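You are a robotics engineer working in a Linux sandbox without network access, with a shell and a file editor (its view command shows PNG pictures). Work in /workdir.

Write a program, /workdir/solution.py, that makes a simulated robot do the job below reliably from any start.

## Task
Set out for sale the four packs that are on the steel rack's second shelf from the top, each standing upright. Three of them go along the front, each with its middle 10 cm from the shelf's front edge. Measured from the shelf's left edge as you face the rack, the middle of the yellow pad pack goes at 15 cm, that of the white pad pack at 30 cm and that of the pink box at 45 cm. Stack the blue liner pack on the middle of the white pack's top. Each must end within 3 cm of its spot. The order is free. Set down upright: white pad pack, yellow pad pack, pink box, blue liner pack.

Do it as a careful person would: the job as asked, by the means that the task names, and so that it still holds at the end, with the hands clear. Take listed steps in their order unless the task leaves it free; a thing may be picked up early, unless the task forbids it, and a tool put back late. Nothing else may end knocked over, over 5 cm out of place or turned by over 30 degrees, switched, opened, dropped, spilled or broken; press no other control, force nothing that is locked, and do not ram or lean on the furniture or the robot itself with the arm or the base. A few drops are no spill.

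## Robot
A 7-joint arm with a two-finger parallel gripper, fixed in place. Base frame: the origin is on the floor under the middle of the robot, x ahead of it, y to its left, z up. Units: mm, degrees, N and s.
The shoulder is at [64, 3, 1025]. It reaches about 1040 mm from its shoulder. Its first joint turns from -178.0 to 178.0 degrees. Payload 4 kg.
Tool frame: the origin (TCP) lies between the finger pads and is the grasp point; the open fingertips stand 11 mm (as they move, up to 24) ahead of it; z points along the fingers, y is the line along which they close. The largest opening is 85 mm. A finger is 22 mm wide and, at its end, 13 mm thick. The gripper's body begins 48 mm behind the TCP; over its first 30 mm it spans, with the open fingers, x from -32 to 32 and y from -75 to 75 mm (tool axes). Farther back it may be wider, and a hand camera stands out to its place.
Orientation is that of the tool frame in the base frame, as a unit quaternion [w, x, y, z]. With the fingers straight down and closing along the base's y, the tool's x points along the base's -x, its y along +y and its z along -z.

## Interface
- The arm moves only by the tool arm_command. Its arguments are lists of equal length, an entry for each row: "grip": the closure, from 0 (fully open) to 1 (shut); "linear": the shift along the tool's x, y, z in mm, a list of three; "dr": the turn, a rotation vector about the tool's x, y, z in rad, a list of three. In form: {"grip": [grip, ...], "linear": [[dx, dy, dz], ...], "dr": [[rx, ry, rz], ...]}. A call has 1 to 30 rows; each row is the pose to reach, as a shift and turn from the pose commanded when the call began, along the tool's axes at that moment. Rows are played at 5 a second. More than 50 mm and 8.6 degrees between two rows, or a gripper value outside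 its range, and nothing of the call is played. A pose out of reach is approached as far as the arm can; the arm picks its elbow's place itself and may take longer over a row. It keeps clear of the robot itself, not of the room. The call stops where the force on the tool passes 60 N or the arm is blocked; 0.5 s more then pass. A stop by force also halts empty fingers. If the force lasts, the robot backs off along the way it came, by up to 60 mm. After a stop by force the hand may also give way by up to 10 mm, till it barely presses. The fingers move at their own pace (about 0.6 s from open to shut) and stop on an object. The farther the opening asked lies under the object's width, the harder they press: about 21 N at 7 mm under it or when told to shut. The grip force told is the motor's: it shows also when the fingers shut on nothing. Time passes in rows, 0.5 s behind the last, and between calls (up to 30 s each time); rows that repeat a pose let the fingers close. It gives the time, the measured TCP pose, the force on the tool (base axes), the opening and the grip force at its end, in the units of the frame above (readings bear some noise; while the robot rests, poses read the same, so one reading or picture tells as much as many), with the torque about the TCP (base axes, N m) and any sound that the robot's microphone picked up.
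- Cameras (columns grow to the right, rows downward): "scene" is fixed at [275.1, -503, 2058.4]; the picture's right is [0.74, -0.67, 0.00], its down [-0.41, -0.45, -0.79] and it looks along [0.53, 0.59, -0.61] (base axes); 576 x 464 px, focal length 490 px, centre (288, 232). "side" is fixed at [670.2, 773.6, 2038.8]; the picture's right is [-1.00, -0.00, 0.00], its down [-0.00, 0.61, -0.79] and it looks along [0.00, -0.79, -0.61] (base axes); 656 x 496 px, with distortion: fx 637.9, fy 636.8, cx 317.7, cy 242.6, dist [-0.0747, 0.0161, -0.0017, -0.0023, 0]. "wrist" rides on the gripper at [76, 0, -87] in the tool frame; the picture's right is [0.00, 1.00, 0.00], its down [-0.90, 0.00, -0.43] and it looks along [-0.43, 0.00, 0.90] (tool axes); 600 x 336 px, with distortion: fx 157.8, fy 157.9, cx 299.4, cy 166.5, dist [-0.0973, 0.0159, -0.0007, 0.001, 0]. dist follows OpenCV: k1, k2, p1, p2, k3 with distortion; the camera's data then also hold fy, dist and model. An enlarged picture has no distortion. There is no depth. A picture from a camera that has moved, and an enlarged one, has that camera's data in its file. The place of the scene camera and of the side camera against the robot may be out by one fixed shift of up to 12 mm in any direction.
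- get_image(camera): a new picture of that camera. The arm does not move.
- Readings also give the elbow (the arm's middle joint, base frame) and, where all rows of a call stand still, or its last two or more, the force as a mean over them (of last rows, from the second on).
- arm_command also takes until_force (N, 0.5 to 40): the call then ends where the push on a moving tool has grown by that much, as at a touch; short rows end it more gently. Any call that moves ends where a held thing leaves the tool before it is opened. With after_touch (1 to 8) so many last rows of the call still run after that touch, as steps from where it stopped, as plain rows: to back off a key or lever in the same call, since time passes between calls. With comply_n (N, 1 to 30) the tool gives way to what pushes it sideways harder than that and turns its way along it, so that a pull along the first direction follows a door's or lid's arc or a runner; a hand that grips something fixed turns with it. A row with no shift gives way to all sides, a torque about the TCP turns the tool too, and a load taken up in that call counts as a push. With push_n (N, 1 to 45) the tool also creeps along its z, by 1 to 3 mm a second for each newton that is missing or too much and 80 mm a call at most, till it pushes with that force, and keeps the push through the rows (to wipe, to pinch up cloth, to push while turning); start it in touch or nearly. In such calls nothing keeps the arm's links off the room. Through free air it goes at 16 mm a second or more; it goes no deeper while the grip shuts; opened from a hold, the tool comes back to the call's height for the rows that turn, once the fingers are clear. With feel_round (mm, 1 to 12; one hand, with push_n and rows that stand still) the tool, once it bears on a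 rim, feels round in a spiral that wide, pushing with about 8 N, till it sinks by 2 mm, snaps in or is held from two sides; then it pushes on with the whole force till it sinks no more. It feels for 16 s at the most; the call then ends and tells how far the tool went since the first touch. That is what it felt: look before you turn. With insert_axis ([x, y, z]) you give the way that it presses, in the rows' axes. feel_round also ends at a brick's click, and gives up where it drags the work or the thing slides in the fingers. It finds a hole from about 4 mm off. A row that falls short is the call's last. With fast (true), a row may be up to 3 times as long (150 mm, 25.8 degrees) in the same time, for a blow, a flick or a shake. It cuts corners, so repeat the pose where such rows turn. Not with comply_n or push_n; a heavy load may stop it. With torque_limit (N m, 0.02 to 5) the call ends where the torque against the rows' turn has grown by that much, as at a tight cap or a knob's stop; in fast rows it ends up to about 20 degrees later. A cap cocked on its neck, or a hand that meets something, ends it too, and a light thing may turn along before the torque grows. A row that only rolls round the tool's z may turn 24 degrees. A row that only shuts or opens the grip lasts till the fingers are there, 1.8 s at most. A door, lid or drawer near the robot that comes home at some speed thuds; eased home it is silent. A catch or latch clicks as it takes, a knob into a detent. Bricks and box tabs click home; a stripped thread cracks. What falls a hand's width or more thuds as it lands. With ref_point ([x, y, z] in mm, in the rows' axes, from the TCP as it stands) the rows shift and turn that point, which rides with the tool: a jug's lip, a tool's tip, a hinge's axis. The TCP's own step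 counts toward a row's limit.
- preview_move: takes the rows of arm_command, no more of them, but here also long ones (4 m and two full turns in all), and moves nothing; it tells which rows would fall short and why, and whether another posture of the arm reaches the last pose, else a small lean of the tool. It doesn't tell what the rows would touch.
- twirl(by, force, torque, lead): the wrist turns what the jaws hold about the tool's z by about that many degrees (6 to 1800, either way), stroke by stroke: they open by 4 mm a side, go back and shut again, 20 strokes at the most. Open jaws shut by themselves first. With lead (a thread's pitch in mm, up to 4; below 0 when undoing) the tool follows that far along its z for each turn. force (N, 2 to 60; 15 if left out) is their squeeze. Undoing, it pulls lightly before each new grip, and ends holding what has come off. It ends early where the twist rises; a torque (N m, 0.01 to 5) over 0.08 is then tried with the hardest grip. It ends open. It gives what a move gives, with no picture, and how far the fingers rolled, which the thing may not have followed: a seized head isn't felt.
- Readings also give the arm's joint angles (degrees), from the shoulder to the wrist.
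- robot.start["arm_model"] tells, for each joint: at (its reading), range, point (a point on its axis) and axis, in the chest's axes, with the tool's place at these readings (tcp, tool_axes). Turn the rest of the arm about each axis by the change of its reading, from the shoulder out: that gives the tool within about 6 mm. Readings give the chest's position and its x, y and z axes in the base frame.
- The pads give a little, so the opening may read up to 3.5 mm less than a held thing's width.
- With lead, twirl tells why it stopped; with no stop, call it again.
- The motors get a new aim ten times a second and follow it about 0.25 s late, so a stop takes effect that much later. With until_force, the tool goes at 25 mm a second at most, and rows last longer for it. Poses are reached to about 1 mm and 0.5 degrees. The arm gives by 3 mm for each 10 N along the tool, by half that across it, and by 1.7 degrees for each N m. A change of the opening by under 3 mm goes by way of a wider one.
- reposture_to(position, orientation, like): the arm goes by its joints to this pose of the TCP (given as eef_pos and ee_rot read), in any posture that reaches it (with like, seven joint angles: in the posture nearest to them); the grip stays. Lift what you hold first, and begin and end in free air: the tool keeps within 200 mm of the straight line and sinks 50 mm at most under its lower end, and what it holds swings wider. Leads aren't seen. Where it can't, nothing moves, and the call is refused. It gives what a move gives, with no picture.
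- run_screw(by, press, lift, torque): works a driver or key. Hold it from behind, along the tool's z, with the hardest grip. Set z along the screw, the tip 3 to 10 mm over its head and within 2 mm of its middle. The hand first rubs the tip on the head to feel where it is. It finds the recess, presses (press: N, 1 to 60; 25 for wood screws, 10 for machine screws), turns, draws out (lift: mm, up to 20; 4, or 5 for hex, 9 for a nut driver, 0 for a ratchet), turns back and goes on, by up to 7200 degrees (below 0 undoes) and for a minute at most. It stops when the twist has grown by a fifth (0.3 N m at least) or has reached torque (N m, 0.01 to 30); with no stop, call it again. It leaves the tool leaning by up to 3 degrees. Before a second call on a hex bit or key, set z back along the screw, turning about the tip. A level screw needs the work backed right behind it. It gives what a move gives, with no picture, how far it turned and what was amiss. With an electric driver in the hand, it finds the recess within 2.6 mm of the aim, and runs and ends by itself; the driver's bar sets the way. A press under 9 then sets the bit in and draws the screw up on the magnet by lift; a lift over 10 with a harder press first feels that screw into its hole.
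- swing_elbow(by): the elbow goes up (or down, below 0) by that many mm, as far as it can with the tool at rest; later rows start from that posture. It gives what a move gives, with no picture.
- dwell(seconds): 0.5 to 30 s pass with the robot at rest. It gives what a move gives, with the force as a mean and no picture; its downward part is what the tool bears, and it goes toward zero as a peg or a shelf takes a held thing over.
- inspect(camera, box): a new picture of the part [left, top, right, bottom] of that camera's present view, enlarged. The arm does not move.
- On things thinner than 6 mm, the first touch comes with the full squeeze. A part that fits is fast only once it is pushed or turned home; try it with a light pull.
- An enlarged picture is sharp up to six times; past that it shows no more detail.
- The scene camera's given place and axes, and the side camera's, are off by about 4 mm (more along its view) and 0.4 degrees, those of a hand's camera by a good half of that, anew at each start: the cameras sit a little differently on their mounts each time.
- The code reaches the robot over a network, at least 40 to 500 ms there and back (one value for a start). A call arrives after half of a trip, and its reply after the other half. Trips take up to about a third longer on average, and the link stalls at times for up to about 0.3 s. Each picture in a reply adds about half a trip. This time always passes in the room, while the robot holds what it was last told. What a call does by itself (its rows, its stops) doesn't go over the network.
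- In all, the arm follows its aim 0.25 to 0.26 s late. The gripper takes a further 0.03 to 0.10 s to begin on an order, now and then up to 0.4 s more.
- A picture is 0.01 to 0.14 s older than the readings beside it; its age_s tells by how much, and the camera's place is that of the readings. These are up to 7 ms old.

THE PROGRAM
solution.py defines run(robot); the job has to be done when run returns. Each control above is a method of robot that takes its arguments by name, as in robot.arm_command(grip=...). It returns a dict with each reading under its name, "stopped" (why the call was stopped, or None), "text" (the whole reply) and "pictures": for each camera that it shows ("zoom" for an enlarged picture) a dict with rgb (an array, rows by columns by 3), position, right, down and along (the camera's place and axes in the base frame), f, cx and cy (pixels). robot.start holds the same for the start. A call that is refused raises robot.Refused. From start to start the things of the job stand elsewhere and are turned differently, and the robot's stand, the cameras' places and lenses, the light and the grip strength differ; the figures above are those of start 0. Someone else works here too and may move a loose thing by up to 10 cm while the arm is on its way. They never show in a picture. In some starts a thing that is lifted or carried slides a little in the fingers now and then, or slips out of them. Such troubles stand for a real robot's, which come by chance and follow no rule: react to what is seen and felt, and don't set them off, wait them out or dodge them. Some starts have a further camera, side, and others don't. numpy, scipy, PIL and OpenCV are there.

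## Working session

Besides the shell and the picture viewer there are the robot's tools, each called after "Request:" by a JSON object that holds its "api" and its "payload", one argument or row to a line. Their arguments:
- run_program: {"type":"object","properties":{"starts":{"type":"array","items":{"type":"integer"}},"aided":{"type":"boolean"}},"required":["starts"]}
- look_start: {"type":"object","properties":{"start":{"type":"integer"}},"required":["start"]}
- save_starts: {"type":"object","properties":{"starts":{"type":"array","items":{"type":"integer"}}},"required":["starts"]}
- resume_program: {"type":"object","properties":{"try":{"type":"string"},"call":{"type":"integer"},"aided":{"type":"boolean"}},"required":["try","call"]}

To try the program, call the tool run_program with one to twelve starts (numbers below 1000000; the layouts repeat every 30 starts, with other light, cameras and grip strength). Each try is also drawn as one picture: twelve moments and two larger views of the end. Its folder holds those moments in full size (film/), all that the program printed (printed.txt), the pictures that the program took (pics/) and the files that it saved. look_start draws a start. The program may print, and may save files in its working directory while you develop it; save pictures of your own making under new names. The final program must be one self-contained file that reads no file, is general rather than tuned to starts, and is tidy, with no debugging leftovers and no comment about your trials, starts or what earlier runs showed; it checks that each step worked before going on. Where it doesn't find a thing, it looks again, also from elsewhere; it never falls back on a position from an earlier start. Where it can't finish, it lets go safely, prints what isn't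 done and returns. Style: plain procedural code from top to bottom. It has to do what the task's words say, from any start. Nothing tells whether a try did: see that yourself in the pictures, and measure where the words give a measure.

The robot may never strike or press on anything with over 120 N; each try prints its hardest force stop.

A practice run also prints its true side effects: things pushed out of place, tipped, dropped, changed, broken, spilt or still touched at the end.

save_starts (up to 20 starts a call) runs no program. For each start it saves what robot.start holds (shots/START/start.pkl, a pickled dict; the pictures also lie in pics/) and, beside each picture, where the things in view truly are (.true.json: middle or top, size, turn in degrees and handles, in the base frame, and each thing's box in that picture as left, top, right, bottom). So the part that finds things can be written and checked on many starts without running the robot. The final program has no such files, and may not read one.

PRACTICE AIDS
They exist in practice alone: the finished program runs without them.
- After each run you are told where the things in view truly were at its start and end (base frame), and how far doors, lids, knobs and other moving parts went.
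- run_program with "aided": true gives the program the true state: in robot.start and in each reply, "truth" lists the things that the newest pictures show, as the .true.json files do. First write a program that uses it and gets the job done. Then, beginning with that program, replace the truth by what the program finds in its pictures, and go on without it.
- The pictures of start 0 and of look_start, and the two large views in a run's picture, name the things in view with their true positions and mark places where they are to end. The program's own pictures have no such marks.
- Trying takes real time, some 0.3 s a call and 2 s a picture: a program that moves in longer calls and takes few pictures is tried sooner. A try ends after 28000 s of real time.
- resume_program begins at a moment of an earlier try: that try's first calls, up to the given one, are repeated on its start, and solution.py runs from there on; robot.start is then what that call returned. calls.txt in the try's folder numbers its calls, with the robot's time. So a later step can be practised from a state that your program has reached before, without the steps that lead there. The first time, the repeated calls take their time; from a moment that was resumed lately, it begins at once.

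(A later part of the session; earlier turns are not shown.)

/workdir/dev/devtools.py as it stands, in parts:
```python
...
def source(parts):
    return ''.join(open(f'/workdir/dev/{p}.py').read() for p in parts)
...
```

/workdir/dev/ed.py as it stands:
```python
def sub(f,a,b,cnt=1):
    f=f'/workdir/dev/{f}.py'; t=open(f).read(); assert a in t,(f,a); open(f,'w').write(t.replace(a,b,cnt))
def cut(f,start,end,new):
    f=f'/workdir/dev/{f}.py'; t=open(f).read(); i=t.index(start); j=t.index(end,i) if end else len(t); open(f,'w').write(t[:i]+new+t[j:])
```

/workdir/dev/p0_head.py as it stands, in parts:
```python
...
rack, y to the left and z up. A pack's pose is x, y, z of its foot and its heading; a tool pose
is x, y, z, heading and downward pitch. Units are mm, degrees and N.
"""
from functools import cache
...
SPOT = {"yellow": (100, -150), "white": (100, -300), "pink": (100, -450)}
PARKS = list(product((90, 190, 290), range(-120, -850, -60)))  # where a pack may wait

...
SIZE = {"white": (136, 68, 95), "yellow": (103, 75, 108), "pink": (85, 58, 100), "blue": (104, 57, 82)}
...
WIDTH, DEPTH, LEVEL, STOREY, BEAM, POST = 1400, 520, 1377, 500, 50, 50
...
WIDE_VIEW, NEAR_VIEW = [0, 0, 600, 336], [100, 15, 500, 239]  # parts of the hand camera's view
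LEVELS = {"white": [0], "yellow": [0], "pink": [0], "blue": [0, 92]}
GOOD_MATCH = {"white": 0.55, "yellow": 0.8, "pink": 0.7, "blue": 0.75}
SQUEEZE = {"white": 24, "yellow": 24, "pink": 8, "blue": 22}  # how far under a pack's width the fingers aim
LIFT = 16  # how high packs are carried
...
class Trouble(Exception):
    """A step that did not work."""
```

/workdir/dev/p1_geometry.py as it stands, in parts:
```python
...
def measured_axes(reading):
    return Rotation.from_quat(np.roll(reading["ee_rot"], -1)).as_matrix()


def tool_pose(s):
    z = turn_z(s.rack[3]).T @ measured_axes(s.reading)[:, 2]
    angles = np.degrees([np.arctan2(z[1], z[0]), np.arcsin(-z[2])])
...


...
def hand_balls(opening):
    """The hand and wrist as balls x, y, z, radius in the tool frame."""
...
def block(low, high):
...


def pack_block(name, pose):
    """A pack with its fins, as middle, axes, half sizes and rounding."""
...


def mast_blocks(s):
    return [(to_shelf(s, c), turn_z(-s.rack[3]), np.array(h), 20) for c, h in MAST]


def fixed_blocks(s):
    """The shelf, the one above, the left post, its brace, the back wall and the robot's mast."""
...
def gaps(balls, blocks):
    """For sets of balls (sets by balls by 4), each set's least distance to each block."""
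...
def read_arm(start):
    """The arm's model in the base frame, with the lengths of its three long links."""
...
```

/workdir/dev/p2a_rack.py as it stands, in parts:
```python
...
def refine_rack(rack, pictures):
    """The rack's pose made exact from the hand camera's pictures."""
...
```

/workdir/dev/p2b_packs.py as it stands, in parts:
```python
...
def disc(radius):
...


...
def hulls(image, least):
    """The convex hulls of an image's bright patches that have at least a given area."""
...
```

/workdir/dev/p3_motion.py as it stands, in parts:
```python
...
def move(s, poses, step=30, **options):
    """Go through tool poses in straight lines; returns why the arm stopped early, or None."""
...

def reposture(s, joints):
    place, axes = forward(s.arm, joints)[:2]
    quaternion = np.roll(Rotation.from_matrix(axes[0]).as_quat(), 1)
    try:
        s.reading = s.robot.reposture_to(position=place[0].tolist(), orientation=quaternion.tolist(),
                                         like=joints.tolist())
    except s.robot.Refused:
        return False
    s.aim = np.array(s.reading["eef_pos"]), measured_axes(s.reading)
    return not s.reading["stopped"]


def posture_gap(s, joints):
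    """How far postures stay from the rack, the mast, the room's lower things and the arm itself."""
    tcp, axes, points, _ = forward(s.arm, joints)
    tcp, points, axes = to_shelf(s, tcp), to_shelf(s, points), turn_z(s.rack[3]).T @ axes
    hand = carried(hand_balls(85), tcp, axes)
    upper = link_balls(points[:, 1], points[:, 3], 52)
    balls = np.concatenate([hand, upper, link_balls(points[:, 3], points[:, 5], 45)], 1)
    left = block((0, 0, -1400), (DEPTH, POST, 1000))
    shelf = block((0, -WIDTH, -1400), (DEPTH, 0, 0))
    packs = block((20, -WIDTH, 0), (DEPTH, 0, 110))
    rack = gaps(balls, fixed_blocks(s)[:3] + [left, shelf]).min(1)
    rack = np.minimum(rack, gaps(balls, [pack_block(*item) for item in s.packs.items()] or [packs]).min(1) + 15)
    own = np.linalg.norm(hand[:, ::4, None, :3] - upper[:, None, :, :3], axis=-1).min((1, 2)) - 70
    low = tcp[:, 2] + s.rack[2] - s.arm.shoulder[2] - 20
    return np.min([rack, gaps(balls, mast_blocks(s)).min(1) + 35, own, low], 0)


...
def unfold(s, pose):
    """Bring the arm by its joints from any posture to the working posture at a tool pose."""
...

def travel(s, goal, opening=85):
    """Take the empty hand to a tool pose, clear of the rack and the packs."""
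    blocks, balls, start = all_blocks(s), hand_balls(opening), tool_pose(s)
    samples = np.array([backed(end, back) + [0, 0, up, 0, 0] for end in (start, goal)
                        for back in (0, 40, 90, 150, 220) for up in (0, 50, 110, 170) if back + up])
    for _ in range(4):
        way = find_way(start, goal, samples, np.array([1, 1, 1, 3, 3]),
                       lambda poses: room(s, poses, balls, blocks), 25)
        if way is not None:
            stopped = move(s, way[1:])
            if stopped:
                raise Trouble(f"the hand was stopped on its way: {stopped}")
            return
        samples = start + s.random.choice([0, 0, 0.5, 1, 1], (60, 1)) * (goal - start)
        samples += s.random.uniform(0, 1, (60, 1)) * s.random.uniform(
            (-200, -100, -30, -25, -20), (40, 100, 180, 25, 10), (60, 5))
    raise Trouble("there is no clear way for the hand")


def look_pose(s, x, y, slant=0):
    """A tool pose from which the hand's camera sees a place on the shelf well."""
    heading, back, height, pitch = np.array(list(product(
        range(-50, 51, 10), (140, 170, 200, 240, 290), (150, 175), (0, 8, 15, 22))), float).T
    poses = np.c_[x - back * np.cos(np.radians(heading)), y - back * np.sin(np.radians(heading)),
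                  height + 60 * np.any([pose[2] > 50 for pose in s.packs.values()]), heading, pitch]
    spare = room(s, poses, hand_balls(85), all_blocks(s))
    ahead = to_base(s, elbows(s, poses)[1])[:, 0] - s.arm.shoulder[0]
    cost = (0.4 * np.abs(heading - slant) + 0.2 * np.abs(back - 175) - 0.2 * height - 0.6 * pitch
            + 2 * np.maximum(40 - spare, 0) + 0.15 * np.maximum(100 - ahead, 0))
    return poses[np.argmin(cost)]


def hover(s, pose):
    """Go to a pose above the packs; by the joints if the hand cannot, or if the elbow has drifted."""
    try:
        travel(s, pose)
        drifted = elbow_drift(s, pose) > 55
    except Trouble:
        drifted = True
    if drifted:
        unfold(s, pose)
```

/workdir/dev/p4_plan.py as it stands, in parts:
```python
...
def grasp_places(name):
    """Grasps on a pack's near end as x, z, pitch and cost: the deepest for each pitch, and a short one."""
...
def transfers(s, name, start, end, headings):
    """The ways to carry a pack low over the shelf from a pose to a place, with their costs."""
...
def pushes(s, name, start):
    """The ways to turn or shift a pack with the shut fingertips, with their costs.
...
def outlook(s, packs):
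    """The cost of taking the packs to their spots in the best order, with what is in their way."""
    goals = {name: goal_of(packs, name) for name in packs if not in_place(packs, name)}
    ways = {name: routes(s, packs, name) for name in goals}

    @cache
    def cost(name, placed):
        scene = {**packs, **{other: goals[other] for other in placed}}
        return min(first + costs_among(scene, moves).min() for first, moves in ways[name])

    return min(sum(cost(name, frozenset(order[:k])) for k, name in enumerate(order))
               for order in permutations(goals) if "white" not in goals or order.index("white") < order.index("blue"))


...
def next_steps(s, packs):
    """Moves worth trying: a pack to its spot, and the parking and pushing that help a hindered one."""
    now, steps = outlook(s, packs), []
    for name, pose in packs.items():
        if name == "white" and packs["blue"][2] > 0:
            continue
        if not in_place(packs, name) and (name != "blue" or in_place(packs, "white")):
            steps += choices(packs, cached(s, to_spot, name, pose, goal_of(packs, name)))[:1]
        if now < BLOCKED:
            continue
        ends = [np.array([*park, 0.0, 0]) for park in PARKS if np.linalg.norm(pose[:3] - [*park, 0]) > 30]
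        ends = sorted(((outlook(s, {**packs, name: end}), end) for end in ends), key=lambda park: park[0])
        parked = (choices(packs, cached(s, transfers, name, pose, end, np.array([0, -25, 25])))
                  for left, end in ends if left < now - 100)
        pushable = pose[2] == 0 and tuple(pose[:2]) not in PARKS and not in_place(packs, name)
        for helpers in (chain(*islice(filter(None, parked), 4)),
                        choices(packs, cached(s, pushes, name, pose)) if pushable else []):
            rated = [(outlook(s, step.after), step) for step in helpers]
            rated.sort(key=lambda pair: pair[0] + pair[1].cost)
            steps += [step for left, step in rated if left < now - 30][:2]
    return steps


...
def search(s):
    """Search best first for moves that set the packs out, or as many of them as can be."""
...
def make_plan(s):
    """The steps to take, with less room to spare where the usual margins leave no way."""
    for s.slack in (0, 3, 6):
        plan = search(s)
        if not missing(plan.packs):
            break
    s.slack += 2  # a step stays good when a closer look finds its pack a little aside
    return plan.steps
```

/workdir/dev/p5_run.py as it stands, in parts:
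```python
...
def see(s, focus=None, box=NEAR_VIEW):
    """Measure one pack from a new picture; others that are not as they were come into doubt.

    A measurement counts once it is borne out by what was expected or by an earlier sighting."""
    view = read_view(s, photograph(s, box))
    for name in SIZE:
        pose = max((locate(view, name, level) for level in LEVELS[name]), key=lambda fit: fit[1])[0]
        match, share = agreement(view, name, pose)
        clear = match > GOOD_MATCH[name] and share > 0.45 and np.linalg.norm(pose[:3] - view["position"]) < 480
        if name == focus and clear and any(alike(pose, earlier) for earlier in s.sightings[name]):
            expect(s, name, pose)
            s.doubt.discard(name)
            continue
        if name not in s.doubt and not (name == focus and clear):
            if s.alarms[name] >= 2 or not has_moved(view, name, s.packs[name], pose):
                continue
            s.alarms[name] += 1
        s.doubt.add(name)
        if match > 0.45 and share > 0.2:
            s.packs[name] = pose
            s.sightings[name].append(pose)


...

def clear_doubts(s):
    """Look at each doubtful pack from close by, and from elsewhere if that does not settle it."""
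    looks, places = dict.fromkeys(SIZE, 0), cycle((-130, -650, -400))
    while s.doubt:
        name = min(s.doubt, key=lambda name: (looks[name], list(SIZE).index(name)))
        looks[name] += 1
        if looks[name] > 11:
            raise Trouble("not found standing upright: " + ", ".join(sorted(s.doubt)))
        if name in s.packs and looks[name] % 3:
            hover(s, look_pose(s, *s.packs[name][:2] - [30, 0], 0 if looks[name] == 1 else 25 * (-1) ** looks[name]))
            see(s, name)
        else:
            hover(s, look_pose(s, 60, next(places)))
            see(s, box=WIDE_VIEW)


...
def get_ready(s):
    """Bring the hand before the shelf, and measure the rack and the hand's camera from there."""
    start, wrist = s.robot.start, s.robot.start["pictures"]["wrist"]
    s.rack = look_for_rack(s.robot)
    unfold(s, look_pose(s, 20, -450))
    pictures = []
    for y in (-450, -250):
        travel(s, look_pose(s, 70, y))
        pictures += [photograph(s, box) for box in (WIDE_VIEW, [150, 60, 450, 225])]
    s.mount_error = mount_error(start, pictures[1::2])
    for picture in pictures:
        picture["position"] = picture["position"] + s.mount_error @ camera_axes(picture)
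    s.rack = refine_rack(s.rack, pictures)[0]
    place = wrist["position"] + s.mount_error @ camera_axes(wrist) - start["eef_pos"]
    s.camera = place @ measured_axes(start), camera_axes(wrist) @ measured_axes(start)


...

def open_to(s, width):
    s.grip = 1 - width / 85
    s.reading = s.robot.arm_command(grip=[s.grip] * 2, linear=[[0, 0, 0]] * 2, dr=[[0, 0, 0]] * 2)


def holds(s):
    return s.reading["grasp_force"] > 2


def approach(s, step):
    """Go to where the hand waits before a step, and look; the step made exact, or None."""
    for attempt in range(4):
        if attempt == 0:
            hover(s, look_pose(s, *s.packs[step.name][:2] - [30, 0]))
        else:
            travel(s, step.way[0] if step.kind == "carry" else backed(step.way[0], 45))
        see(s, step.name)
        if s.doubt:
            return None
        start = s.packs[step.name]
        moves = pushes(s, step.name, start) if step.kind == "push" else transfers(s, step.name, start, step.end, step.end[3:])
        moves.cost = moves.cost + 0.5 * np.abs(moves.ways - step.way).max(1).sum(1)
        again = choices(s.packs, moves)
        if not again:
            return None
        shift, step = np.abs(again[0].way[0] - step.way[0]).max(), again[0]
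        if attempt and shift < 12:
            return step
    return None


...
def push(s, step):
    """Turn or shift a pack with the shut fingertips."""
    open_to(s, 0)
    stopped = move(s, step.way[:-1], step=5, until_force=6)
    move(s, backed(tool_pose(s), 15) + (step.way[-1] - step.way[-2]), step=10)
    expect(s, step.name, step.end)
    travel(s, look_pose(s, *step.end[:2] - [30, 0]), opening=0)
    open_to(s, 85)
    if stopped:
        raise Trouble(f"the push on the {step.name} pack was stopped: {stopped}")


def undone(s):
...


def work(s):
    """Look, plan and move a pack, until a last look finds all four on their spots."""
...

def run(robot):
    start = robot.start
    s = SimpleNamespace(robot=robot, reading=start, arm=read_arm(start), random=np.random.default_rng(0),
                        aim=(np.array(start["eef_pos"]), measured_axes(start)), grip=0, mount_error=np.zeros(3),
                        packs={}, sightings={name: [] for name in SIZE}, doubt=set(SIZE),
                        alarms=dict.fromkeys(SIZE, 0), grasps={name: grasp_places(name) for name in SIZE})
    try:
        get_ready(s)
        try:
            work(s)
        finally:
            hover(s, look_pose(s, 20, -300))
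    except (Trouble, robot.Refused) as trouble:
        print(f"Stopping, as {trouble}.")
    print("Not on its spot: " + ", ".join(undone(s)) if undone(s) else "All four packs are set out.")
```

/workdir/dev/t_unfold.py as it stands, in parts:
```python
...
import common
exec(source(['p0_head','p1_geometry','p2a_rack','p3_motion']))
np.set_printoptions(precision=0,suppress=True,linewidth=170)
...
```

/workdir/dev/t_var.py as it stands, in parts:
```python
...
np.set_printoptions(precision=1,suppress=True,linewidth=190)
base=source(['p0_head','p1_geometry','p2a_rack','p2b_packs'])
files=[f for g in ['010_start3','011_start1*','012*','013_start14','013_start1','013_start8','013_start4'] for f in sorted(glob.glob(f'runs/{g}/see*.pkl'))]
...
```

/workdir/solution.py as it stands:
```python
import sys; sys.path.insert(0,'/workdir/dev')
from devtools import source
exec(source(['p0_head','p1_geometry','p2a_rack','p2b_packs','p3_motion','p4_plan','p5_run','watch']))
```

```bash
cd /workdir/dev; cp -r /workdir/dev /tmp/dev_backup_015; python - <<'E'
from ed import *
sub('p0_head','PARKS = list(product((90, 190, 290),','PARKS = list(product((100, 190, 290),')
sub('p0_head','''is x, y, z, heading and downward pitch. Units are mm, degrees and N.
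''','''is x, y, z, heading and downward pitch. Units are mm, degrees and N. The argument s is the job's
state: the robot, its last reading, the rack's pose and what is known of the packs.
''')
sub('p0_head','''LEVELS = {"white": [0], "yellow": [0], "pink": [0], "blue": [0, 92]}
GOOD_MATCH = {"white": 0.55, "yellow": 0.8, "pink": 0.7, "blue": 0.75}
''','''LEVELS = {"white": [0], "yellow": [0], "pink": [0], "blue": [0, 92]}  # the heights at which a pack may stand
GOOD_MATCH = {"white": 0.55, "yellow": 0.8, "pink": 0.7, "blue": 0.75}  # from which a pack counts as seen
''')
# hand state
sub('p3_motion','''def reposture(s, joints):''','''def open_to(s, width):
    s.grip = 1 - width / 85
    s.reading = s.robot.arm_command(grip=[s.grip] * 2, linear=[[0, 0, 0]] * 2, dr=[[0, 0, 0]] * 2)


def holds(s):
    return s.reading["grasp_force"] > 2 and s.reading["grip_width"] > 10


def reposture(s, joints):''')
cut('p5_run','def open_to(s, width):','def approach(s, step):','')
sub('p3_motion','def travel(s, goal, opening=85):','def travel(s, goal):')
sub('p3_motion','hand_balls(opening), tool_pose(s)','hand_balls(85 * (1 - s.grip)), tool_pose(s)')
sub('p3_motion','''    """Go to a pose above the packs; by the joints if the hand cannot, or if the elbow has drifted."""''',
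'''    """Go above the packs and open the hand; by the joints if need be, or if the elbow has drifted."""''')
sub('p3_motion','''    if drifted:
        unfold(s, pose)
''','''    if drifted:
        unfold(s, pose)
    if s.grip:
        open_to(s, 85)
''')
sub('p5_run','''    travel(s, look_pose(s, *step.end[:2] - [30, 0]), opening=0)
    open_to(s, 85)
''','''    hover(s, look_pose(s, *step.end[:2] - [30, 0]))
''')
# the white pack under the blue one
sub('p5_run','''        clear = match > GOOD_MATCH[name] and share > 0.45 and np.linalg.norm(pose[:3] - view["position"]) < 480
''','''        covered = name == "white" and stacked(s.packs)
        clear = (match > GOOD_MATCH[name] and share > (0.25 if covered else 0.45)
                 and np.linalg.norm(pose[:3] - view["position"]) < 480)
''')
sub('p1_geometry','''def mast_blocks(s):''','''def stacked(packs):
    return "blue" in packs and packs["blue"][2] > 0


def mast_blocks(s):''')
sub('p4_plan','''if name == "white" and packs["blue"][2] > 0:''','''if name == "white" and stacked(packs):''')
sub('p3_motion','''height + 60 * np.any([pose[2] > 50 for pose in s.packs.values()]), heading, pitch]''','''height + 60 * stacked(s.packs), heading, pitch]''')
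sub('p5_run','''    s.rack = refine_rack(s.rack, pictures)[0]
''','''    s.rack, score = refine_rack(s.rack, pictures)
    if score < 400:
        raise Trouble("the hand's camera does not see the rack where it was expected")
''')
sub('p4_plan','''    for s.slack in (0, 3, 6):
        plan = search(s)
''','''    for slack in (0, 3, 6):
        s.slack = slack
        plan = search(s)
''')
E
cat p0_head.py p1_geometry.py p2a_rack.py p2b_packs.py p3_motion.py p4_plan.py p5_run.py | awk 'length>110{print NR": "length": "$0}'; grep -n "opening=0\|travel(" t_*.py | head
```

```text
373: 114:     outline = np.array([(-12, 42.6, -17), (-12, 42.6, 5), (-8, 42.6, 9), (10, 42.6, 9), (10, 50, 9), (10, 50, 1)])
464: 125:     bodies = [hulls(cv2.morphologyEx(np.float32(shown) * above, cv2.MORPH_OPEN, disc(2)), least) for shown in shows.values()]
540: 120:     cloud = np.array(list(product((-28, -14, 0, 14, 28), (-24, 0, 24), (0.1, 0.37, 0.63, 0.9)))) * [1, 1, SIZE[name][2]]
608: 112:     rack = np.minimum(rack, gaps(balls, [pack_block(*item) for item in s.packs.items()] or [packs]).min(1) + 15)
809: 119:                 costs.append(60 + z + 0.4 * slant + 0.3 * distance + 60 * bool(y) + 60 * (name in ("white", "yellow")))
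872: 118:                for order in permutations(goals) if "white" not in goals or order.index("white") < order.index("blue"))
1002: 117:             hover(s, look_pose(s, *s.packs[name][:2] - [30, 0], 0 if looks[name] == 1 else 25 * (-1) ** looks[name]))
1055: 126:         moves = pushes(s, step.name, start) if step.kind == "push" else transfers(s, step.name, start, step.end, step.end[3:])
1144: 112:                         aim=(np.array(start["eef_pos"]), measured_axes(start)), grip=0, mount_error=np.zeros(3),
t_travel.py:16:    try: travel(s,b)
```

```bash
cd /workdir/dev; python - <<'E'
from ed import *
sub('p2a_rack','''    outline = np.array([(-12, 42.6, -17), (-12, 42.6, 5), (-8, 42.6, 9), (10, 42.6, 9), (10, 50, 9), (10, 50, 1)])
''','''    outline = [(-12, 42.6, -17), (-12, 42.6, 5), (-8, 42.6, 9), (10, 42.6, 9), (10, 50, 9), (10, 50, 1)]
''')
sub('p2b_packs','''    bodies = [hulls(cv2.morphologyEx(np.float32(shown) * above, cv2.MORPH_OPEN, disc(2)), least) for shown in shows.values()]
    coloured = np.max(bodies, 0)
''','''    coloured = np.max([hulls(cv2.morphologyEx(np.float32(shown) * above, cv2.MORPH_OPEN, disc(2)), least)
                       for shown in shows.values()], 0)
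''')
sub('p2b_packs','''    cloud = np.array(list(product((-28, -14, 0, 14, 28), (-24, 0, 24), (0.1, 0.37, 0.63, 0.9)))) * [1, 1, SIZE[name][2]]
''','''    heights = SIZE[name][2] * np.array([0.1, 0.37, 0.63, 0.9])
    cloud = np.array(list(product((-28, -14, 0, 14, 28), (-24, 0, 24), heights)))
''')
sub('p3_motion','''    packs = block((20, -WIDTH, 0), (DEPTH, 0, 110))
    rack = gaps(balls, fixed_blocks(s)[:3] + [left, shelf]).min(1)
    rack = np.minimum(rack, gaps(balls, [pack_block(*item) for item in s.packs.items()] or [packs]).min(1) + 15)
''','''    packs = [pack_block(*item) for item in s.packs.items()] or [block((20, -WIDTH, 0), (DEPTH, 0, 110))]
    rack = np.minimum(gaps(balls, fixed_blocks(s)[:3] + [left]).min(1), gaps(balls, packs).min(1) + 15)
''')
sub('p3_motion','''    shelf = block((0, -WIDTH, -1400), (DEPTH, 0, 0))
''','')
sub('p4_plan','''                costs.append(60 + z + 0.4 * slant + 0.3 * distance + 60 * bool(y) + 60 * (name in ("white", "yellow")))
''','''                costs.append((120 if y or name in ("white", "yellow") else 60) + z + 0.4 * slant + 0.3 * distance)
''')
sub('p4_plan','''                costs.append((120 if y or name in ("white", "yellow") else 60) + z + 0.4 * slant + 0.3 * distance)
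''','''                risky = y or name in ("white", "yellow")
                costs.append((120 if risky else 60) + z + 0.4 * slant + 0.3 * distance)
''')
sub('p4_plan','''    return min(sum(cost(name, frozenset(order[:k])) for k, name in enumerate(order))
               for order in permutations(goals) if "white" not in goals or order.index("white") < order.index("blue"))
''','''    orders = [order for order in permutations(goals)
              if "white" not in goals or order.index("white") < order.index("blue")]
    return min(sum(cost(name, frozenset(order[:k])) for k, name in enumerate(order)) for order in orders)
''')
sub('p5_run','''            hover(s, look_pose(s, *s.packs[name][:2] - [30, 0], 0 if looks[name] == 1 else 25 * (-1) ** looks[name]))
''','''            hover_at(s, name, 0 if looks[name] == 1 else 25 * (-1) ** looks[name])
''')
sub('p5_run','''            hover(s, look_pose(s, *s.packs[step.name][:2] - [30, 0]))
''','''            hover_at(s, step.name)
''')
sub('p5_run','''    hover(s, look_pose(s, *step.end[:2] - [30, 0]))
''','''    hover_at(s, step.name)
''')
sub('p5_run','''def clear_doubts(s):''','''def hover_at(s, name, slant=0):
    hover(s, look_pose(s, *s.packs[name][:2] - [30, 0], slant))


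def clear_doubts(s):''')
sub('p5_run','''        moves = pushes(s, step.name, start) if step.kind == "push" else transfers(s, step.name, start, step.end, step.end[3:])
''','''        if step.kind == "push":
            moves = pushes(s, step.name, start)
        else:
            moves = transfers(s, step.name, start, step.end, step.end[3:])
''')
cut('p5_run','def run(robot):',None,'''def withdraw(s):
    """Set down whatever is still held, and take the hand out of the shelf."""
    if holds(s):
        move(s, tool_pose(s) - [0, 0, 130, 0, 0], step=3, until_force=3)
        open_to(s, 85)
    hover(s, look_pose(s, 20, -300))


def run(robot):
    start = robot.start
    s = SimpleNamespace(robot=robot, reading=start, arm=read_arm(start), random=np.random.default_rng(0),
                        aim=(np.array(start["eef_pos"]), measured_axes(start)), grip=0,
                        mount_error=np.zeros(3), grasps={name: grasp_places(name) for name in SIZE},
                        packs={}, sightings={name: [] for name in SIZE}, doubt=set(SIZE),
                        alarms=dict.fromkeys(SIZE, 0))
    try:
        get_ready(s)
        try:
            work(s)
        finally:
            withdraw(s)
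    except (Trouble, robot.Refused) as trouble:
        print(f"Stopping, as {trouble}.")
    print("Not on its spot: " + ", ".join(undone(s)) if undone(s) else "All four packs are set out.")
''')
E
cat > build.py <<'E'
from devtools import source
open('/workdir/solution.py','w').write(source(['p0_head','p1_geometry','p2a_rack','p2b_packs','p3_motion','p4_plan','p5_run']))
E
cat p0_head.py p1_geometry.py p2a_rack.py p2b_packs.py p3_motion.py p4_plan.py p5_run.py | awk 'length>110{print NR": "length": "$0}'; cat t_plan.py; python -m pyflakes --version
```

```text
import sys,resource; sys.path.insert(0,'/workdir/dev')
from devtools import *
from common import load,truth
exec(source(['p0_head','p1_geometry','p4_plan']))
np.set_printoptions(precision=0,suppress=True,linewidth=190)
G={n:grasp_places(n) for n in SIZE}
_ns=next_steps; N=[0]
def next_steps(s,p): N[0]+=1; return _ns(s,p)
def layout(i):
    st=load(i%20); tr=truth(i%20); rack=get_rack(dict(truth=tr)); P={k:v[:4].copy() for k,v in true_packs(tr,rack).items()}
    P['white'][0]-=6
    for p in P.values(): p[3]=wrap(p[3],180); p[2]=0
    r=np.random.default_rng(i)
    while i>=20:
        P={'white':[r.uniform(100,170),r.uniform(-230,-50),0,0],'yellow':[r.uniform(73,135),r.uniform(-465,-428),0,0],'pink':[r.uniform(74,146),r.uniform(-645,-549),0,r.uniform(-90,90)],'blue':[r.uniform(223,278),r.uniform(-573,-501),0,r.uniform(-90,90)]}
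        P={k:np.array(v,float) for k,v in P.items()}
        if i>=100:
            n=r.choice(list(P)); a=r.uniform(0,7); P[n]+=[*r.uniform(40,100)*np.array([np.cos(a),np.sin(a)]),0,r.uniform(-20,20)]
            if P[n][0]<70 or P[n][1]>-50: continue
        if min(gaps(carried(pack_balls(a),P[a][None,:3],turn_z(P[a][3])[None]),[pack_block(b,P[b])])[0,0] for a,b in permutations(P,2))>20: break
    return SimpleNamespace(rack=rack,arm=read_arm(st),packs=P,grasps=G,slack=0)
if __name__=='__main__':
  for i in [int(a) for a in sys.argv[1:]]:
    s=layout(i); t0=time.time(); N[0]=0; plan=make_plan(s)
    ok=plan and all(in_place(plan[-1].after,n) for n in SIZE)
    out=[f"{x.name[0]}{'' if in_place(x.after,x.name) else ':'+x.kind[0]+str(x.end[[0,1,3]].round().astype(int).tolist()).replace(' ','')}({x.cost:.0f})" for x in plan]
    print(i,f'{time.time()-t0:.0f}s n={N[0]} {resource.getrusage(0).ru_maxrss//1000}MB','' if ok else 'FAIL '+str(to_shelf(s,s.arm.shoulder))+str({k[0]:v for k,v in s.packs.items()}).replace('array',''),' '.join(out),flush=True)
python3.13: No module named pyflakes
```

```bash
cd /workdir/dev; (python t_plan.py $(seq 0 9) $(seq 20 34) > /tmp/a.txt 2>&1 &  python t_plan.py $(seq 10 19) $(seq 35 49) > /tmp/b.txt 2>&1; wait); cat /tmp/a.txt /tmp/b.txt | cut -c1-170; python build.py; cd ..; python -c "import solution; print('ok')"; wc solution.py
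```

```text
Still running in the background as job /tmp/bash_jobs.1000/0aba016df7e4 (pid 5700).
```

```bash
cat /tmp/bash_jobs.1000/0aba016df7e4/stdout /tmp/bash_jobs.1000/0aba016df7e4/stderr
```

```text
0 13s n=7 277MB  w:c[290,-300,0](72) p:c[100,-600,0](89) y(70) w(71) b(82) p(65)
1 24s n=8 314MB  p:c[100,-660,0](63) w:p[171,-80,15](168) w:c[290,-300,0](73) y(69) w(71) b(79) p(67)
2 25s n=8 314MB  w:c[290,-300,0](66) p:p[128,-612,-20](149) y(71) b:c[100,-480,0](82) w(66) b(79) p(77)
3 14s n=7 314MB  w:c[290,-300,0](71) p:c[100,-660,0](66) y(69) w(70) b(82) p(70)
4 13s n=7 314MB  w:c[290,-300,0](73) p:c[100,-660,0](77) y(69) w(70) b(85) p(70)
5 31s n=8 346MB  y:c[290,-300,25](88) b:p[212,-588,104](153) w:c[100,-480,0](77) y(80) w(67) b(101) p(66)
6 35s n=8 346MB  p:c[100,-720,0](74) w:c[290,-300,0](72) y(69) b:p[265,-440,26](159) w(71) b(86) p(70)
7 24s n=7 346MB  w:c[290,-300,0](79) y(75) p:c[100,-720,0](79) w(66) b(72) p(69)
8 17s n=7 346MB  w:c[290,-300,0](74) p:c[100,-840,0](67) y(69) w(66) b(84) p(73)
9 16s n=7 346MB  w:c[290,-300,0](68) y(69) p:c[100,-660,0](64) w(66) b(71) p(67)
20 14s n=6 346MB  w:c[290,-300,0](72) y(69) w(71) b(82) p(85)
21 30s n=9 346MB  y:c[290,-240,0](79) p:c[100,-660,0](93) w:c[100,-360,0](68) b:p[278,-577,-26](148) y(82) w(62) b(84) p(67)
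22 33s n=12 346MB  w:c[290,-240,25](84) y(82) p:c[100,-300,0](75) b:p[221,-620,128](170) p:c[290,-420,0](77) w(70) b(99) p(83)
23 29s n=9 346MB  y:c[290,-300,0](76) p:c[100,-660,0](65) b:p[304,-491,3](160) w:c[100,-480,0](70) y(75) w(66) b(103) p(70)
24 34s n=10 346MB  y:c[290,-300,0](75) p:p[100,-662,125](150) p:c[100,-720,-25](80) w:c[100,-420,0](69) b:p[248,-483,28](171) y(81) w(64) b(152) p(71)
25 21s n=7 346MB  w:c[290,-300,0](71) p:p[78,-612,100](138) y(80) w(68) b(73) p(83)
26 27s n=9 346MB  y:c[290,-360,0](75) p:c[100,-660,0](67) b:p[253,-569,-29](126) w:c[100,-480,0](69) y(83) w(66) b(83) p(67)
27 40s n=9 361MB  w:c[290,-240,25](81) y(75) p:c[100,-660,0](89) b:p[227,-608,120](131) w(67) b(74) p(67)
28 40s n=10 397MB  y:c[290,-240,0](71) p:p[64,-685,125](150) w:p[174,-74,8](166) w:c[100,-360,0](81) b:p[313,-492,11](141) y(75) w(62) b(74) p(68)
29 12s n=6 397MB  w:c[290,-300,0](68) y(70) w(66) b(72) p(66)
30 28s n=9 397MB  p:c[100,-780,-25](90) y:c[290,-240,0](70) w:c[100,-360,0](69) b:p[301,-473,16](155) y(68) w(62) b(79) p(73)
31 33s n=9 397MB  y:c[290,-180,0](90) p:c[100,-780,0](69) w:p[169,-57,15](174) b:p[284,-513,9](152) w(88) y(91) b(82) p(74)
32 16s n=7 397MB  w:c[290,-300,0](74) p:c[100,-660,0](63) y(69) w(71) b(102) p(67)
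33 12s n=7 397MB  w:c[290,-300,0](68) p:c[100,-720,0](67) y(70) w(66) b(72) p(69)
34 25s n=9 404MB  y:c[290,-180,0](82) p:c[100,-660,0](95) w:p[128,-78,15](176) b:p[276,-609,136](145) w(70) y(83) b(74) p(67)
10 13s n=6 286MB  w:c[290,-300,0](69) y(69) w(66) b(81) p(66)
11 17s n=7 287MB  w:c[290,-300,0](96) y(70) p:c[100,-660,0](63) w(71) b(80) p(67)
12 40s n=9 386MB  y:c[290,-360,0](76) p:p[123,-636,-31](137) b:p[267,-585,-39](134) w:c[100,-480,0](68) y(83) w(66) b(105) p(66)
13 19s n=7 386MB  w:c[290,-300,0](70) p:p[127,-702,-80](146) y(69) w(66) b(107) p(102)
14 25s n=7 386MB  w:p[197,-55,15](176) w:c[290,-300,0](81) y(72) w(68) b(80) p(84)
15 15s n=6 386MB  w:c[290,-300,0](65) y(73) w(68) b(73) p(65)
16 26s n=7 386MB  w:c[290,-300,0](67) p:p[196,-613,-11](136) y(69) w(66) b(71) p(69)
17 15s n=6 386MB  w:c[290,-300,0](71) y(70) w(71) b(101) p(68)
18 29s n=8 386MB  y:c[290,-300,-25](87) b:p[248,-588,126](156) w:c[100,-420,0](70) y(68) w(64) b(85) p(76)
19 20s n=7 386MB  w:p[137,-75,15](167) w:c[290,-300,0](75) y(70) w(71) b(76) p(65)
35 34s n=8 396MB  y:c[290,-240,25](84) b:p[263,-587,126](153) w:c[100,-420,0](70) y(76) w(65) b(88) p(66)
36 18s n=8 396MB  w:c[290,-300,0](67) y:c[100,-120,0](71) b:c[100,-420,0](95) w(66) b(71) p(68) y(62)
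37 39s n=9 396MB  y:c[290,-240,0](78) p:p[98,-658,130](134) b:p[239,-600,-41](136) w:c[100,-420,0](71) y(75) w(64) b(143) p(70)
38 26s n=8 396MB  w:c[290,-300,0](66) p:p[168,-644,108](179) p:p[180,-684,140](140) y(69) w(66) b(72) p(68)
39 16s n=7 396MB  w:c[290,-300,0](72) y(70) p:c[100,-720,0](77) w(71) b(96) p(70)
40 27s n=8 396MB  y:c[290,-300,25](93) b:p[297,-563,-19](135) w:c[190,-480,0](98) y(88) w(85) b(85) p(66)
41 14s n=7 396MB  w:c[290,-300,0](78) p:c[100,-720,0](65) y(69) w(71) b(97) p(70)
42 31s n=9 396MB  w:c[290,-300,0](67) p:p[107,-560,95](181) y(81) p:p[127,-630,152](131) b:p[294,-564,-28](123) w(66) b(84) p(77)
43 26s n=8 396MB  w:c[290,-300,0](69) p:p[155,-629,117](190) p:p[173,-667,149](142) y(69) w(70) b(82) p(70)
44 15s n=7 396MB  w:c[290,-300,0](73) y(69) p:c[100,-720,-25](83) w(70) b(103) p(71)
45 15s n=7 396MB  w:c[290,-300,0](76) p:c[100,-780,0](93) y(80) w(68) b(77) p(70)
46 21s n=8 396MB  p:c[100,-720,0](75) w:c[290,-300,0](70) b:p[283,-514,25](142) y(69) w(71) b(106) p(70)
47 16s n=6 396MB  w:c[290,-300,0](79) y(75) w(66) b(87) p(66)
48 20s n=8 396MB  w:c[290,-300,0](68) p:c[100,-600,0](62) y(69) b:c[100,-480,0](91) w(66) b(70) p(65)
49 35s n=9 396MB  y:c[290,-240,0](76) w:c[100,-540,0](75) b:p[284,-564,-50](125) p:p[128,-631,38](121) y(67) w(75) b(88) p(94)
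ok
 1172  7233 55534 solution.py
```

Request:
{"api": "run_program", "payload": {
  "starts": [20,21,22,23,24,25,26,27,28,29],
  "aided": false
}}

```text
start 20: the program ran to its end; ended at 202 s after 99 calls; force stops 0; side effects: blue liners tipped; blue liners on the floor; blue liners is still touched; blue liners was dropped, not set down; picture: runs/016_start20/film.png
truly, at the start (base frame, mm): white pad pack middle [739.0, -278.0, 1424.0], turned -45.0 degrees; third shelf's left panel top [639.0, -505.0, 1377.0], turned -135.0 degrees; yellow pad pack middle [471.0, -457.0, 1431.0], turned -45.0 degrees; pink tampon box middle [315.0, -575.0, 1427.0], turned -114.0 degrees; blue liner pack middle [530.0, -629.0, 1418.0], turned -65.0 degrees
truly, at the end (base frame, mm): white pad pack middle [565.0, -358.0, 1424.0]; third shelf's left panel top [639.0, -505.0, 1377.0], turned -135.0 degrees; yellow pad pack middle [673.0, -251.0, 1430.0]; pink tampon box middle [315.0, -575.0, 1427.0], turned -114.0 degrees; blue liner pack middle [195.0, -185.0, 52.0]
truly, parts that move: upper tea carton flap turns from 0 (shut) to 140 (open) degrees: 41.9 at the start, 41.9 to 41.9 on the way, 41.9 at the end
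Stopping, as not found standing upright: blue.
Not on its spot: pink, blue

start 21: the program ran to its end; ended at 386 s after 153 calls; force stops 0; side effects: none; picture: runs/016_start21/film.png
truly, at the start (base frame, mm): white pad pack middle [551.0, 329.0, 1424.0], turned 45.0 degrees; third shelf's left panel top [717.0, 285.0, 1377.0], turned -45.0 degrees; yellow pad pack middle [665.0, 121.0, 1431.0], turned 45.0 degrees; pink tampon box middle [766.0, -15.0, 1427.0], turned 113.0 degrees; blue liner pack middle [823.0, 194.0, 1418.0], turned 77.0 degrees; upper tea carton flap middle [746.0, 62.0, 929.0], turned to 41.9 degrees (shut 0.0, open 140.0); lower tea carton flap middle [746.0, 62.0, 821.0], turned to 86.0 degrees (shut 0.0, open 86.0)
truly, at the end (base frame, mm): white pad pack middle [568.0, 214.0, 1423.0]; third shelf's left panel top [717.0, 285.0, 1377.0], turned -45.0 degrees; yellow pad pack middle [465.0, 321.0, 1430.0]; pink tampon box middle [680.0, 104.0, 1427.0]; blue liner pack middle [570.0, 216.0, 1508.0]
truly, parts that move: upper tea carton flap turns from 0 (shut) to 140 (open) degrees: 41.9 at the start, 41.9 to 41.9 on the way, 41.9 at the end; lower tea carton flap turns from 0 (shut) to 86 (open) degrees: 86 at the start, 86 to 86 on the way, 86 at the end
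All four packs are set out.

start 22: the program ran to its end; ended at 536 s after 194 calls; force stops 0; side effects: none; picture: runs/016_start22/film.png
truly, at the start (base frame, mm): white pad pack middle [570.0, 97.0, 1424.0], turned 0.0 degrees; third shelf's left panel top [658.0, -155.0, 1377.0], turned -90.0 degrees; yellow pad pack middle [474.0, -247.0, 1431.0], turned 0.0 degrees; pink tampon box middle [519.0, -395.0, 1427.0], turned 157.0 degrees; blue liner pack middle [646.0, -330.0, 1418.0], turned 104.0 degrees
truly, at the end (base frame, mm): white pad pack middle [500.0, -97.0, 1423.0]; third shelf's left panel top [658.0, -155.0, 1377.0], turned -90.0 degrees; yellow pad pack middle [503.0, 56.0, 1430.0]; pink tampon box middle [503.0, -250.0, 1427.0]; blue liner pack middle [504.0, -99.0, 1509.0]
Trying again, as the hand was stopped on its way: stopped in row 13: the arm was blocked (forearm on something outside); the commanded pose is now the measured one.
Trying again, as the hand was stopped on its way: stopped in row 13: the arm was blocked (forearm on something outside); the commanded pose is now the measured one.
Stopping, as the arm found no way to the front of the shelf.
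Not on its spot: white, yellow, pink, blue

start 23: the program ran to its end; ended at 635 s after 230 calls; force stops 0; side effects: none; picture: runs/016_start23/film.png
truly, at the start (base frame, mm): white pad pack middle [580.0, 76.0, 1424.0], turned 45.0 degrees; third shelf's left panel top [787.0, 73.0, 1377.0], turned -45.0 degrees; yellow pad pack middle [721.0, -122.0, 1431.0], turned 45.0 degrees; pink tampon box middle [849.0, -225.0, 1427.0], turned -134.0 degrees; blue liner pack middle [894.0, -33.0, 1418.0], turned 153.0 degrees; black night pad pack middle [719.0, 123.0, 933.0], turned -29.0 degrees; bagged cloth pack middle [721.0, 144.0, 912.0], turned -16.0 degrees
truly, at the end (base frame, mm): white pad pack middle [640.0, 4.0, 1424.0]; third shelf's left panel top [787.0, 73.0, 1377.0], turned -45.0 degrees; yellow pad pack middle [532.0, 105.0, 1430.0]; pink tampon box middle [742.0, -105.0, 1427.0]; blue liner pack middle [642.0, 2.0, 1509.0]
All four packs are set out.

start 24: the program ran to its end; ended at 356 s after 141 calls; force stops 0; side effects: none; picture: runs/016_start24/film.png
truly, at the start (base frame, mm): white pad pack middle [724.0, 305.0, 1424.0], turned 0.0 degrees; third shelf's left panel top [808.0, 95.0, 1377.0], turned -90.0 degrees; yellow pad pack middle [642.0, 8.0, 1431.0], turned 0.0 degrees; pink tampon box middle [671.0, -183.0, 1427.0], turned 165.0 degrees; blue liner pack middle [790.0, -103.0, 1418.0], turned 89.0 degrees; upper tea carton flap middle [671.0, -83.0, 929.0], turned to 41.9 degrees (shut 0.0, open 140.0); lower tea carton flap middle [671.0, -83.0, 821.0], turned to 86.0 degrees (shut 0.0, open 86.0); barley tea drink box middle [741.0, -29.0, 882.0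], turned -90.0 degrees
truly, at the end (base frame, mm): white pad pack middle [651.0, 152.0, 1424.0]; third shelf's left panel top [808.0, 95.0, 1377.0], turned -90.0 degrees; yellow pad pack middle [655.0, 304.0, 1430.0]; pink tampon box middle [651.0, 2.0, 1427.0]; blue liner pack middle [653.0, 153.0, 1509.0]
truly, parts that move: upper tea carton flap turns from 0 (shut) to 140 (open) degrees: 41.9 at the start, 41.9 to 41.9 on the way, 41.9 at the end; lower tea carton flap turns from 0 (shut) to 86 (open) degrees: 86 at the start, 86 to 86 on the way, 86 at the end
Trying again, as the pink pack did not arrive: it slipped out.
All four packs are set out.

start 25: the program ran to its end; ended at 359 s after 141 calls; force stops 0; side effects: none; picture: runs/016_start25/film.png
truly, at the start (base frame, mm): white pad pack middle [757.0, 206.0, 1424.0], turned 0.0 degrees; third shelf's left panel top [858.0, -55.0, 1377.0], turned -90.0 degrees; yellow pad pack middle [677.0, -130.0, 1431.0], turned 0.0 degrees; pink tampon box middle [684.0, -310.0, 1427.0], turned -62.0 degrees; blue liner pack middle [841.0, -208.0, 1418.0], turned -151.0 degrees
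truly, at the end (base frame, mm): white pad pack middle [702.0, 5.0, 1423.0]; third shelf's left panel top [858.0, -55.0, 1377.0], turned -90.0 degrees; yellow pad pack middle [702.0, 153.0, 1430.0]; pink tampon box middle [704.0, -148.0, 1427.0]; blue liner pack middle [705.0, 3.0, 1508.0]
All four packs are set out.

start 26: the program ran to its end; ended at 392 s after 146 calls; force stops 0; side effects: none; picture: runs/016_start26/film.png
truly, at the start (base frame, mm): white pad pack middle [715.0, 183.0, 1424.0], turned 0.0 degrees; third shelf's left panel top [858.0, -55.0, 1377.0], turned -90.0 degrees; yellow pad pack middle [688.0, -156.0, 1431.0], turned 0.0 degrees; pink tampon box middle [726.0, -270.0, 1427.0], turned 79.0 degrees; blue liner pack middle [835.0, -220.0, 1418.0], turned -74.0 degrees
truly, at the end (base frame, mm): white pad pack middle [702.0, 1.0, 1423.0]; third shelf's left panel top [858.0, -55.0, 1377.0], turned -90.0 degrees; yellow pad pack middle [705.0, 152.0, 1430.0]; pink tampon box middle [704.0, -149.0, 1427.0]; blue liner pack middle [701.0, -2.0, 1510.0]
Stopping, as no clear move is left.
Not on its spot: white, blue

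start 27: the program ran to its end; ended at 277 s after 128 calls; force stops 0; side effects: none; picture: runs/016_start27/film.png
truly, at the start (base frame, mm): white pad pack middle [668.0, 117.0, 1424.0], turned 0.0 degrees; third shelf's left panel top [758.0, -55.0, 1377.0], turned -90.0 degrees; yellow pad pack middle [575.0, -168.0, 1431.0], turned 0.0 degrees; pink tampon box middle [603.0, -322.0, 1427.0], turned -71.0 degrees; blue liner pack middle [732.0, -216.0, 1418.0], turned -145.0 degrees; upper tea carton flap middle [621.0, -233.0, 929.0], turned to 41.9 degrees (shut 0.0, open 140.0); black night pad pack middle [745.0, 29.0, 933.0], turned -74.0 degrees; barley tea drink box middle [691.0, -179.0, 882.0], turned -90.0 degrees; black night pad pack middle [764.0, -62.0, 938.0], turned -81.0 degrees; lower tea carton flap middle [621.0, -233.0, 821.0], turned to 86.0 degrees (shut 0.0, open 86.0)
truly, at the end (base frame, mm): white pad pack middle [602.0, -2.0, 1423.0]; third shelf's left panel top [758.0, -55.0, 1377.0], turned -90.0 degrees; yellow pad pack middle [602.0, 150.0, 1430.0]; pink tampon box middle [601.0, -152.0, 1427.0]; blue liner pack middle [606.0, 2.0, 1507.0]
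truly, parts that move: upper tea carton flap turns from 0 (shut) to 140 (open) degrees: 41.9 at the start, 41.9 to 41.9 on the way, 41.9 at the end; lower tea carton flap turns from 0 (shut) to 86 (open) degrees: 86 at the start, 86 to 86 on the way, 86 at the end
Stopping, as the arm found no way to the front of the shelf.
Not on its spot: white, yellow, pink, blue

start 28: the program ran to its end; ended at 328 s after 122 calls; force stops 0; side effects: none; picture: runs/016_start28/film.png
truly, at the start (base frame, mm): white pad pack middle [721.0, 116.0, 1424.0], turned 0.0 degrees; third shelf's left panel top [808.0, -5.0, 1377.0], turned -90.0 degrees; yellow pad pack middle [671.0, -92.0, 1431.0], turned 0.0 degrees; pink tampon box middle [644.0, -267.0, 1427.0], turned -178.0 degrees; blue liner pack middle [778.0, -204.0, 1418.0], turned 16.0 degrees; upper tea carton flap middle [671.0, -183.0, 929.0], turned to 41.9 degrees (shut 0.0, open 140.0)
truly, at the end (base frame, mm): white pad pack middle [654.0, 48.0, 1423.0]; third shelf's left panel top [808.0, -5.0, 1377.0], turned -90.0 degrees; yellow pad pack middle [654.0, 203.0, 1430.0]; pink tampon box middle [654.0, -102.0, 1427.0]; blue liner pack middle [652.0, 51.0, 1508.0]
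truly, parts that move: upper tea carton flap turns from 0 (shut) to 140 (open) degrees: 41.9 at the start, 41.9 to 41.9 on the way, 41.9 at the end
All four packs are set out.

start 29: the program ran to its end; ended at 280 s after 114 calls; force stops 0; side effects: none; picture: runs/016_start29/film.png
truly, at the start (base frame, mm): white pad pack middle [751.0, 331.0, 1424.0], turned 0.0 degrees; third shelf's left panel top [858.0, 45.0, 1377.0], turned -90.0 degrees; yellow pad pack middle [700.0, -67.0, 1431.0], turned 0.0 degrees; pink tampon box middle [704.0, -217.0, 1427.0], turned -24.0 degrees; blue liner pack middle [845.0, -128.0, 1418.0], turned 152.0 degrees; upper tea carton flap middle [721.0, -133.0, 929.0], turned to 41.9 degrees (shut 0.0, open 140.0)
truly, at the end (base frame, mm): white pad pack middle [705.0, 103.0, 1424.0]; third shelf's left panel top [858.0, 45.0, 1377.0], turned -90.0 degrees; yellow pad pack middle [703.0, 252.0, 1430.0]; pink tampon box middle [701.0, -52.0, 1427.0]; blue liner pack middle [707.0, 103.0, 1508.0]
truly, parts that move: upper tea carton flap turns from 0 (shut) to 140 (open) degrees: 41.9 at the start, 41.9 to 41.9 on the way, 41.9 at the end
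All four packs are set out.
```

View /workdir/runs/016_start20/film.png

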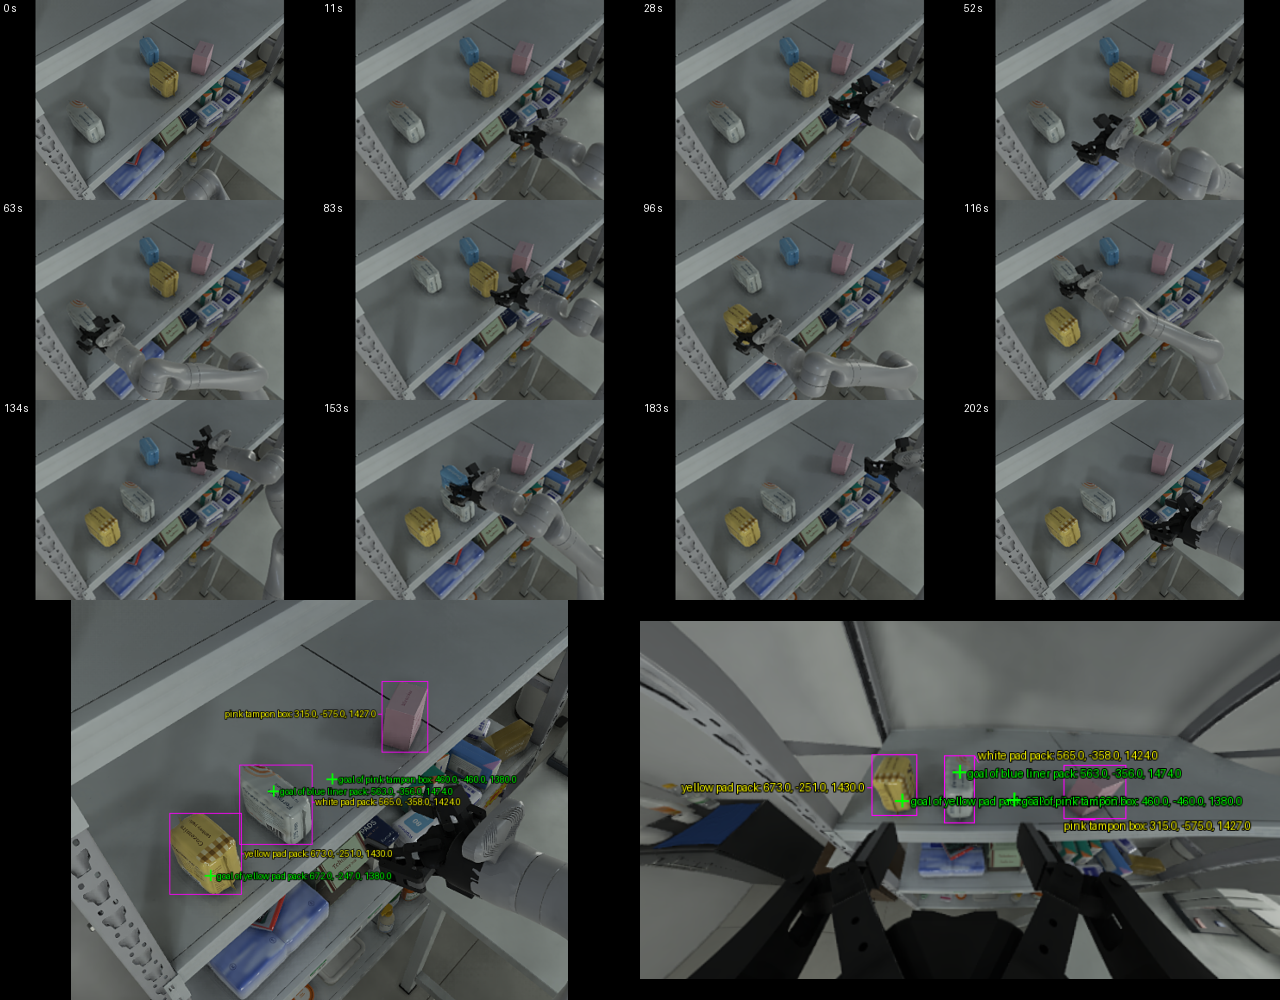

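```bash
cd /workdir; cat runs/016_start20/calls.txt | cut -c1-260 | sed -n '35,80p'; ls runs/016_start20/pics | head -60
```

```text
35 75.3 s inspect
36 79.9 s arm_command
37 80.0 s inspect
38 83.1 s arm_command
39 83.1 s inspect
40 85.4 s arm_command
41 89.2 s arm_command
42 90.5 s arm_command
43 95.9 s arm_command
44 97.9 s arm_command
45 100.1 s arm_command
46 101.3 s arm_command
47 103.7 s arm_command
48 103.7 s inspect
49 107.2 s arm_command
50 107.2 s inspect
51 110.2 s arm_command
52 110.3 s inspect
53 112.7 s arm_command
54 116.4 s arm_command
55 117.8 s arm_command
56 122.0 s arm_command
57 123.8 s arm_command
58 126.2 s arm_command
59 127.6 s arm_command
60 129.9 s arm_command
61 130.0 s inspect
62 134.1 s arm_command
63 136.0 s reposture_to
64 136.1 s inspect
65 139.5 s arm_command
66 139.6 s inspect
67 141.5 s arm_command
68 145.3 s arm_command
69 146.7 s arm_command
70 153.2 s arm_command
71 154.0 s arm_command
72 156.2 s arm_command
73 159.6 s arm_command
74 161.3 s arm_command
75 163.7 s arm_command
76 163.8 s inspect
77 166.8 s arm_command
78 166.9 s inspect
79 169.2 s arm_command
80 169.2 s inspect
000_scene.json
000_scene.png
000_side.json
000_side.png
000_wrist.json
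000_wrist.png
001_zoom.json
001_zoom.png
010_zoom.json
010_zoom.png
011_zoom.json
011_zoom.png
014_zoom.json
014_zoom.png
015_zoom.json
015_zoom.png
016_zoom.json
016_zoom.png
019_zoom.json
019_zoom.png
021_zoom.json
021_zoom.png
026_zoom.json
026_zoom.png
028_zoom.json
028_zoom.png
031_zoom.json
031_zoom.png
033_zoom.json
033_zoom.png
046_zoom.json
046_zoom.png
048_zoom.json
048_zoom.png
051_zoom.json
051_zoom.png
063_zoom.json
063_zoom.png
066_zoom.json
066_zoom.png
068_zoom.json
068_zoom.png
079_zoom.json
079_zoom.png
083_zoom.json
083_zoom.png
085_zoom.json
085_zoom.png
098_zoom.json
098_zoom.png
100_zoom.json
100_zoom.png
102_zoom.json
102_zoom.png
105_zoom.json
105_zoom.png
107_zoom.json
107_zoom.png
109_zoom.json
109_zoom.png
```

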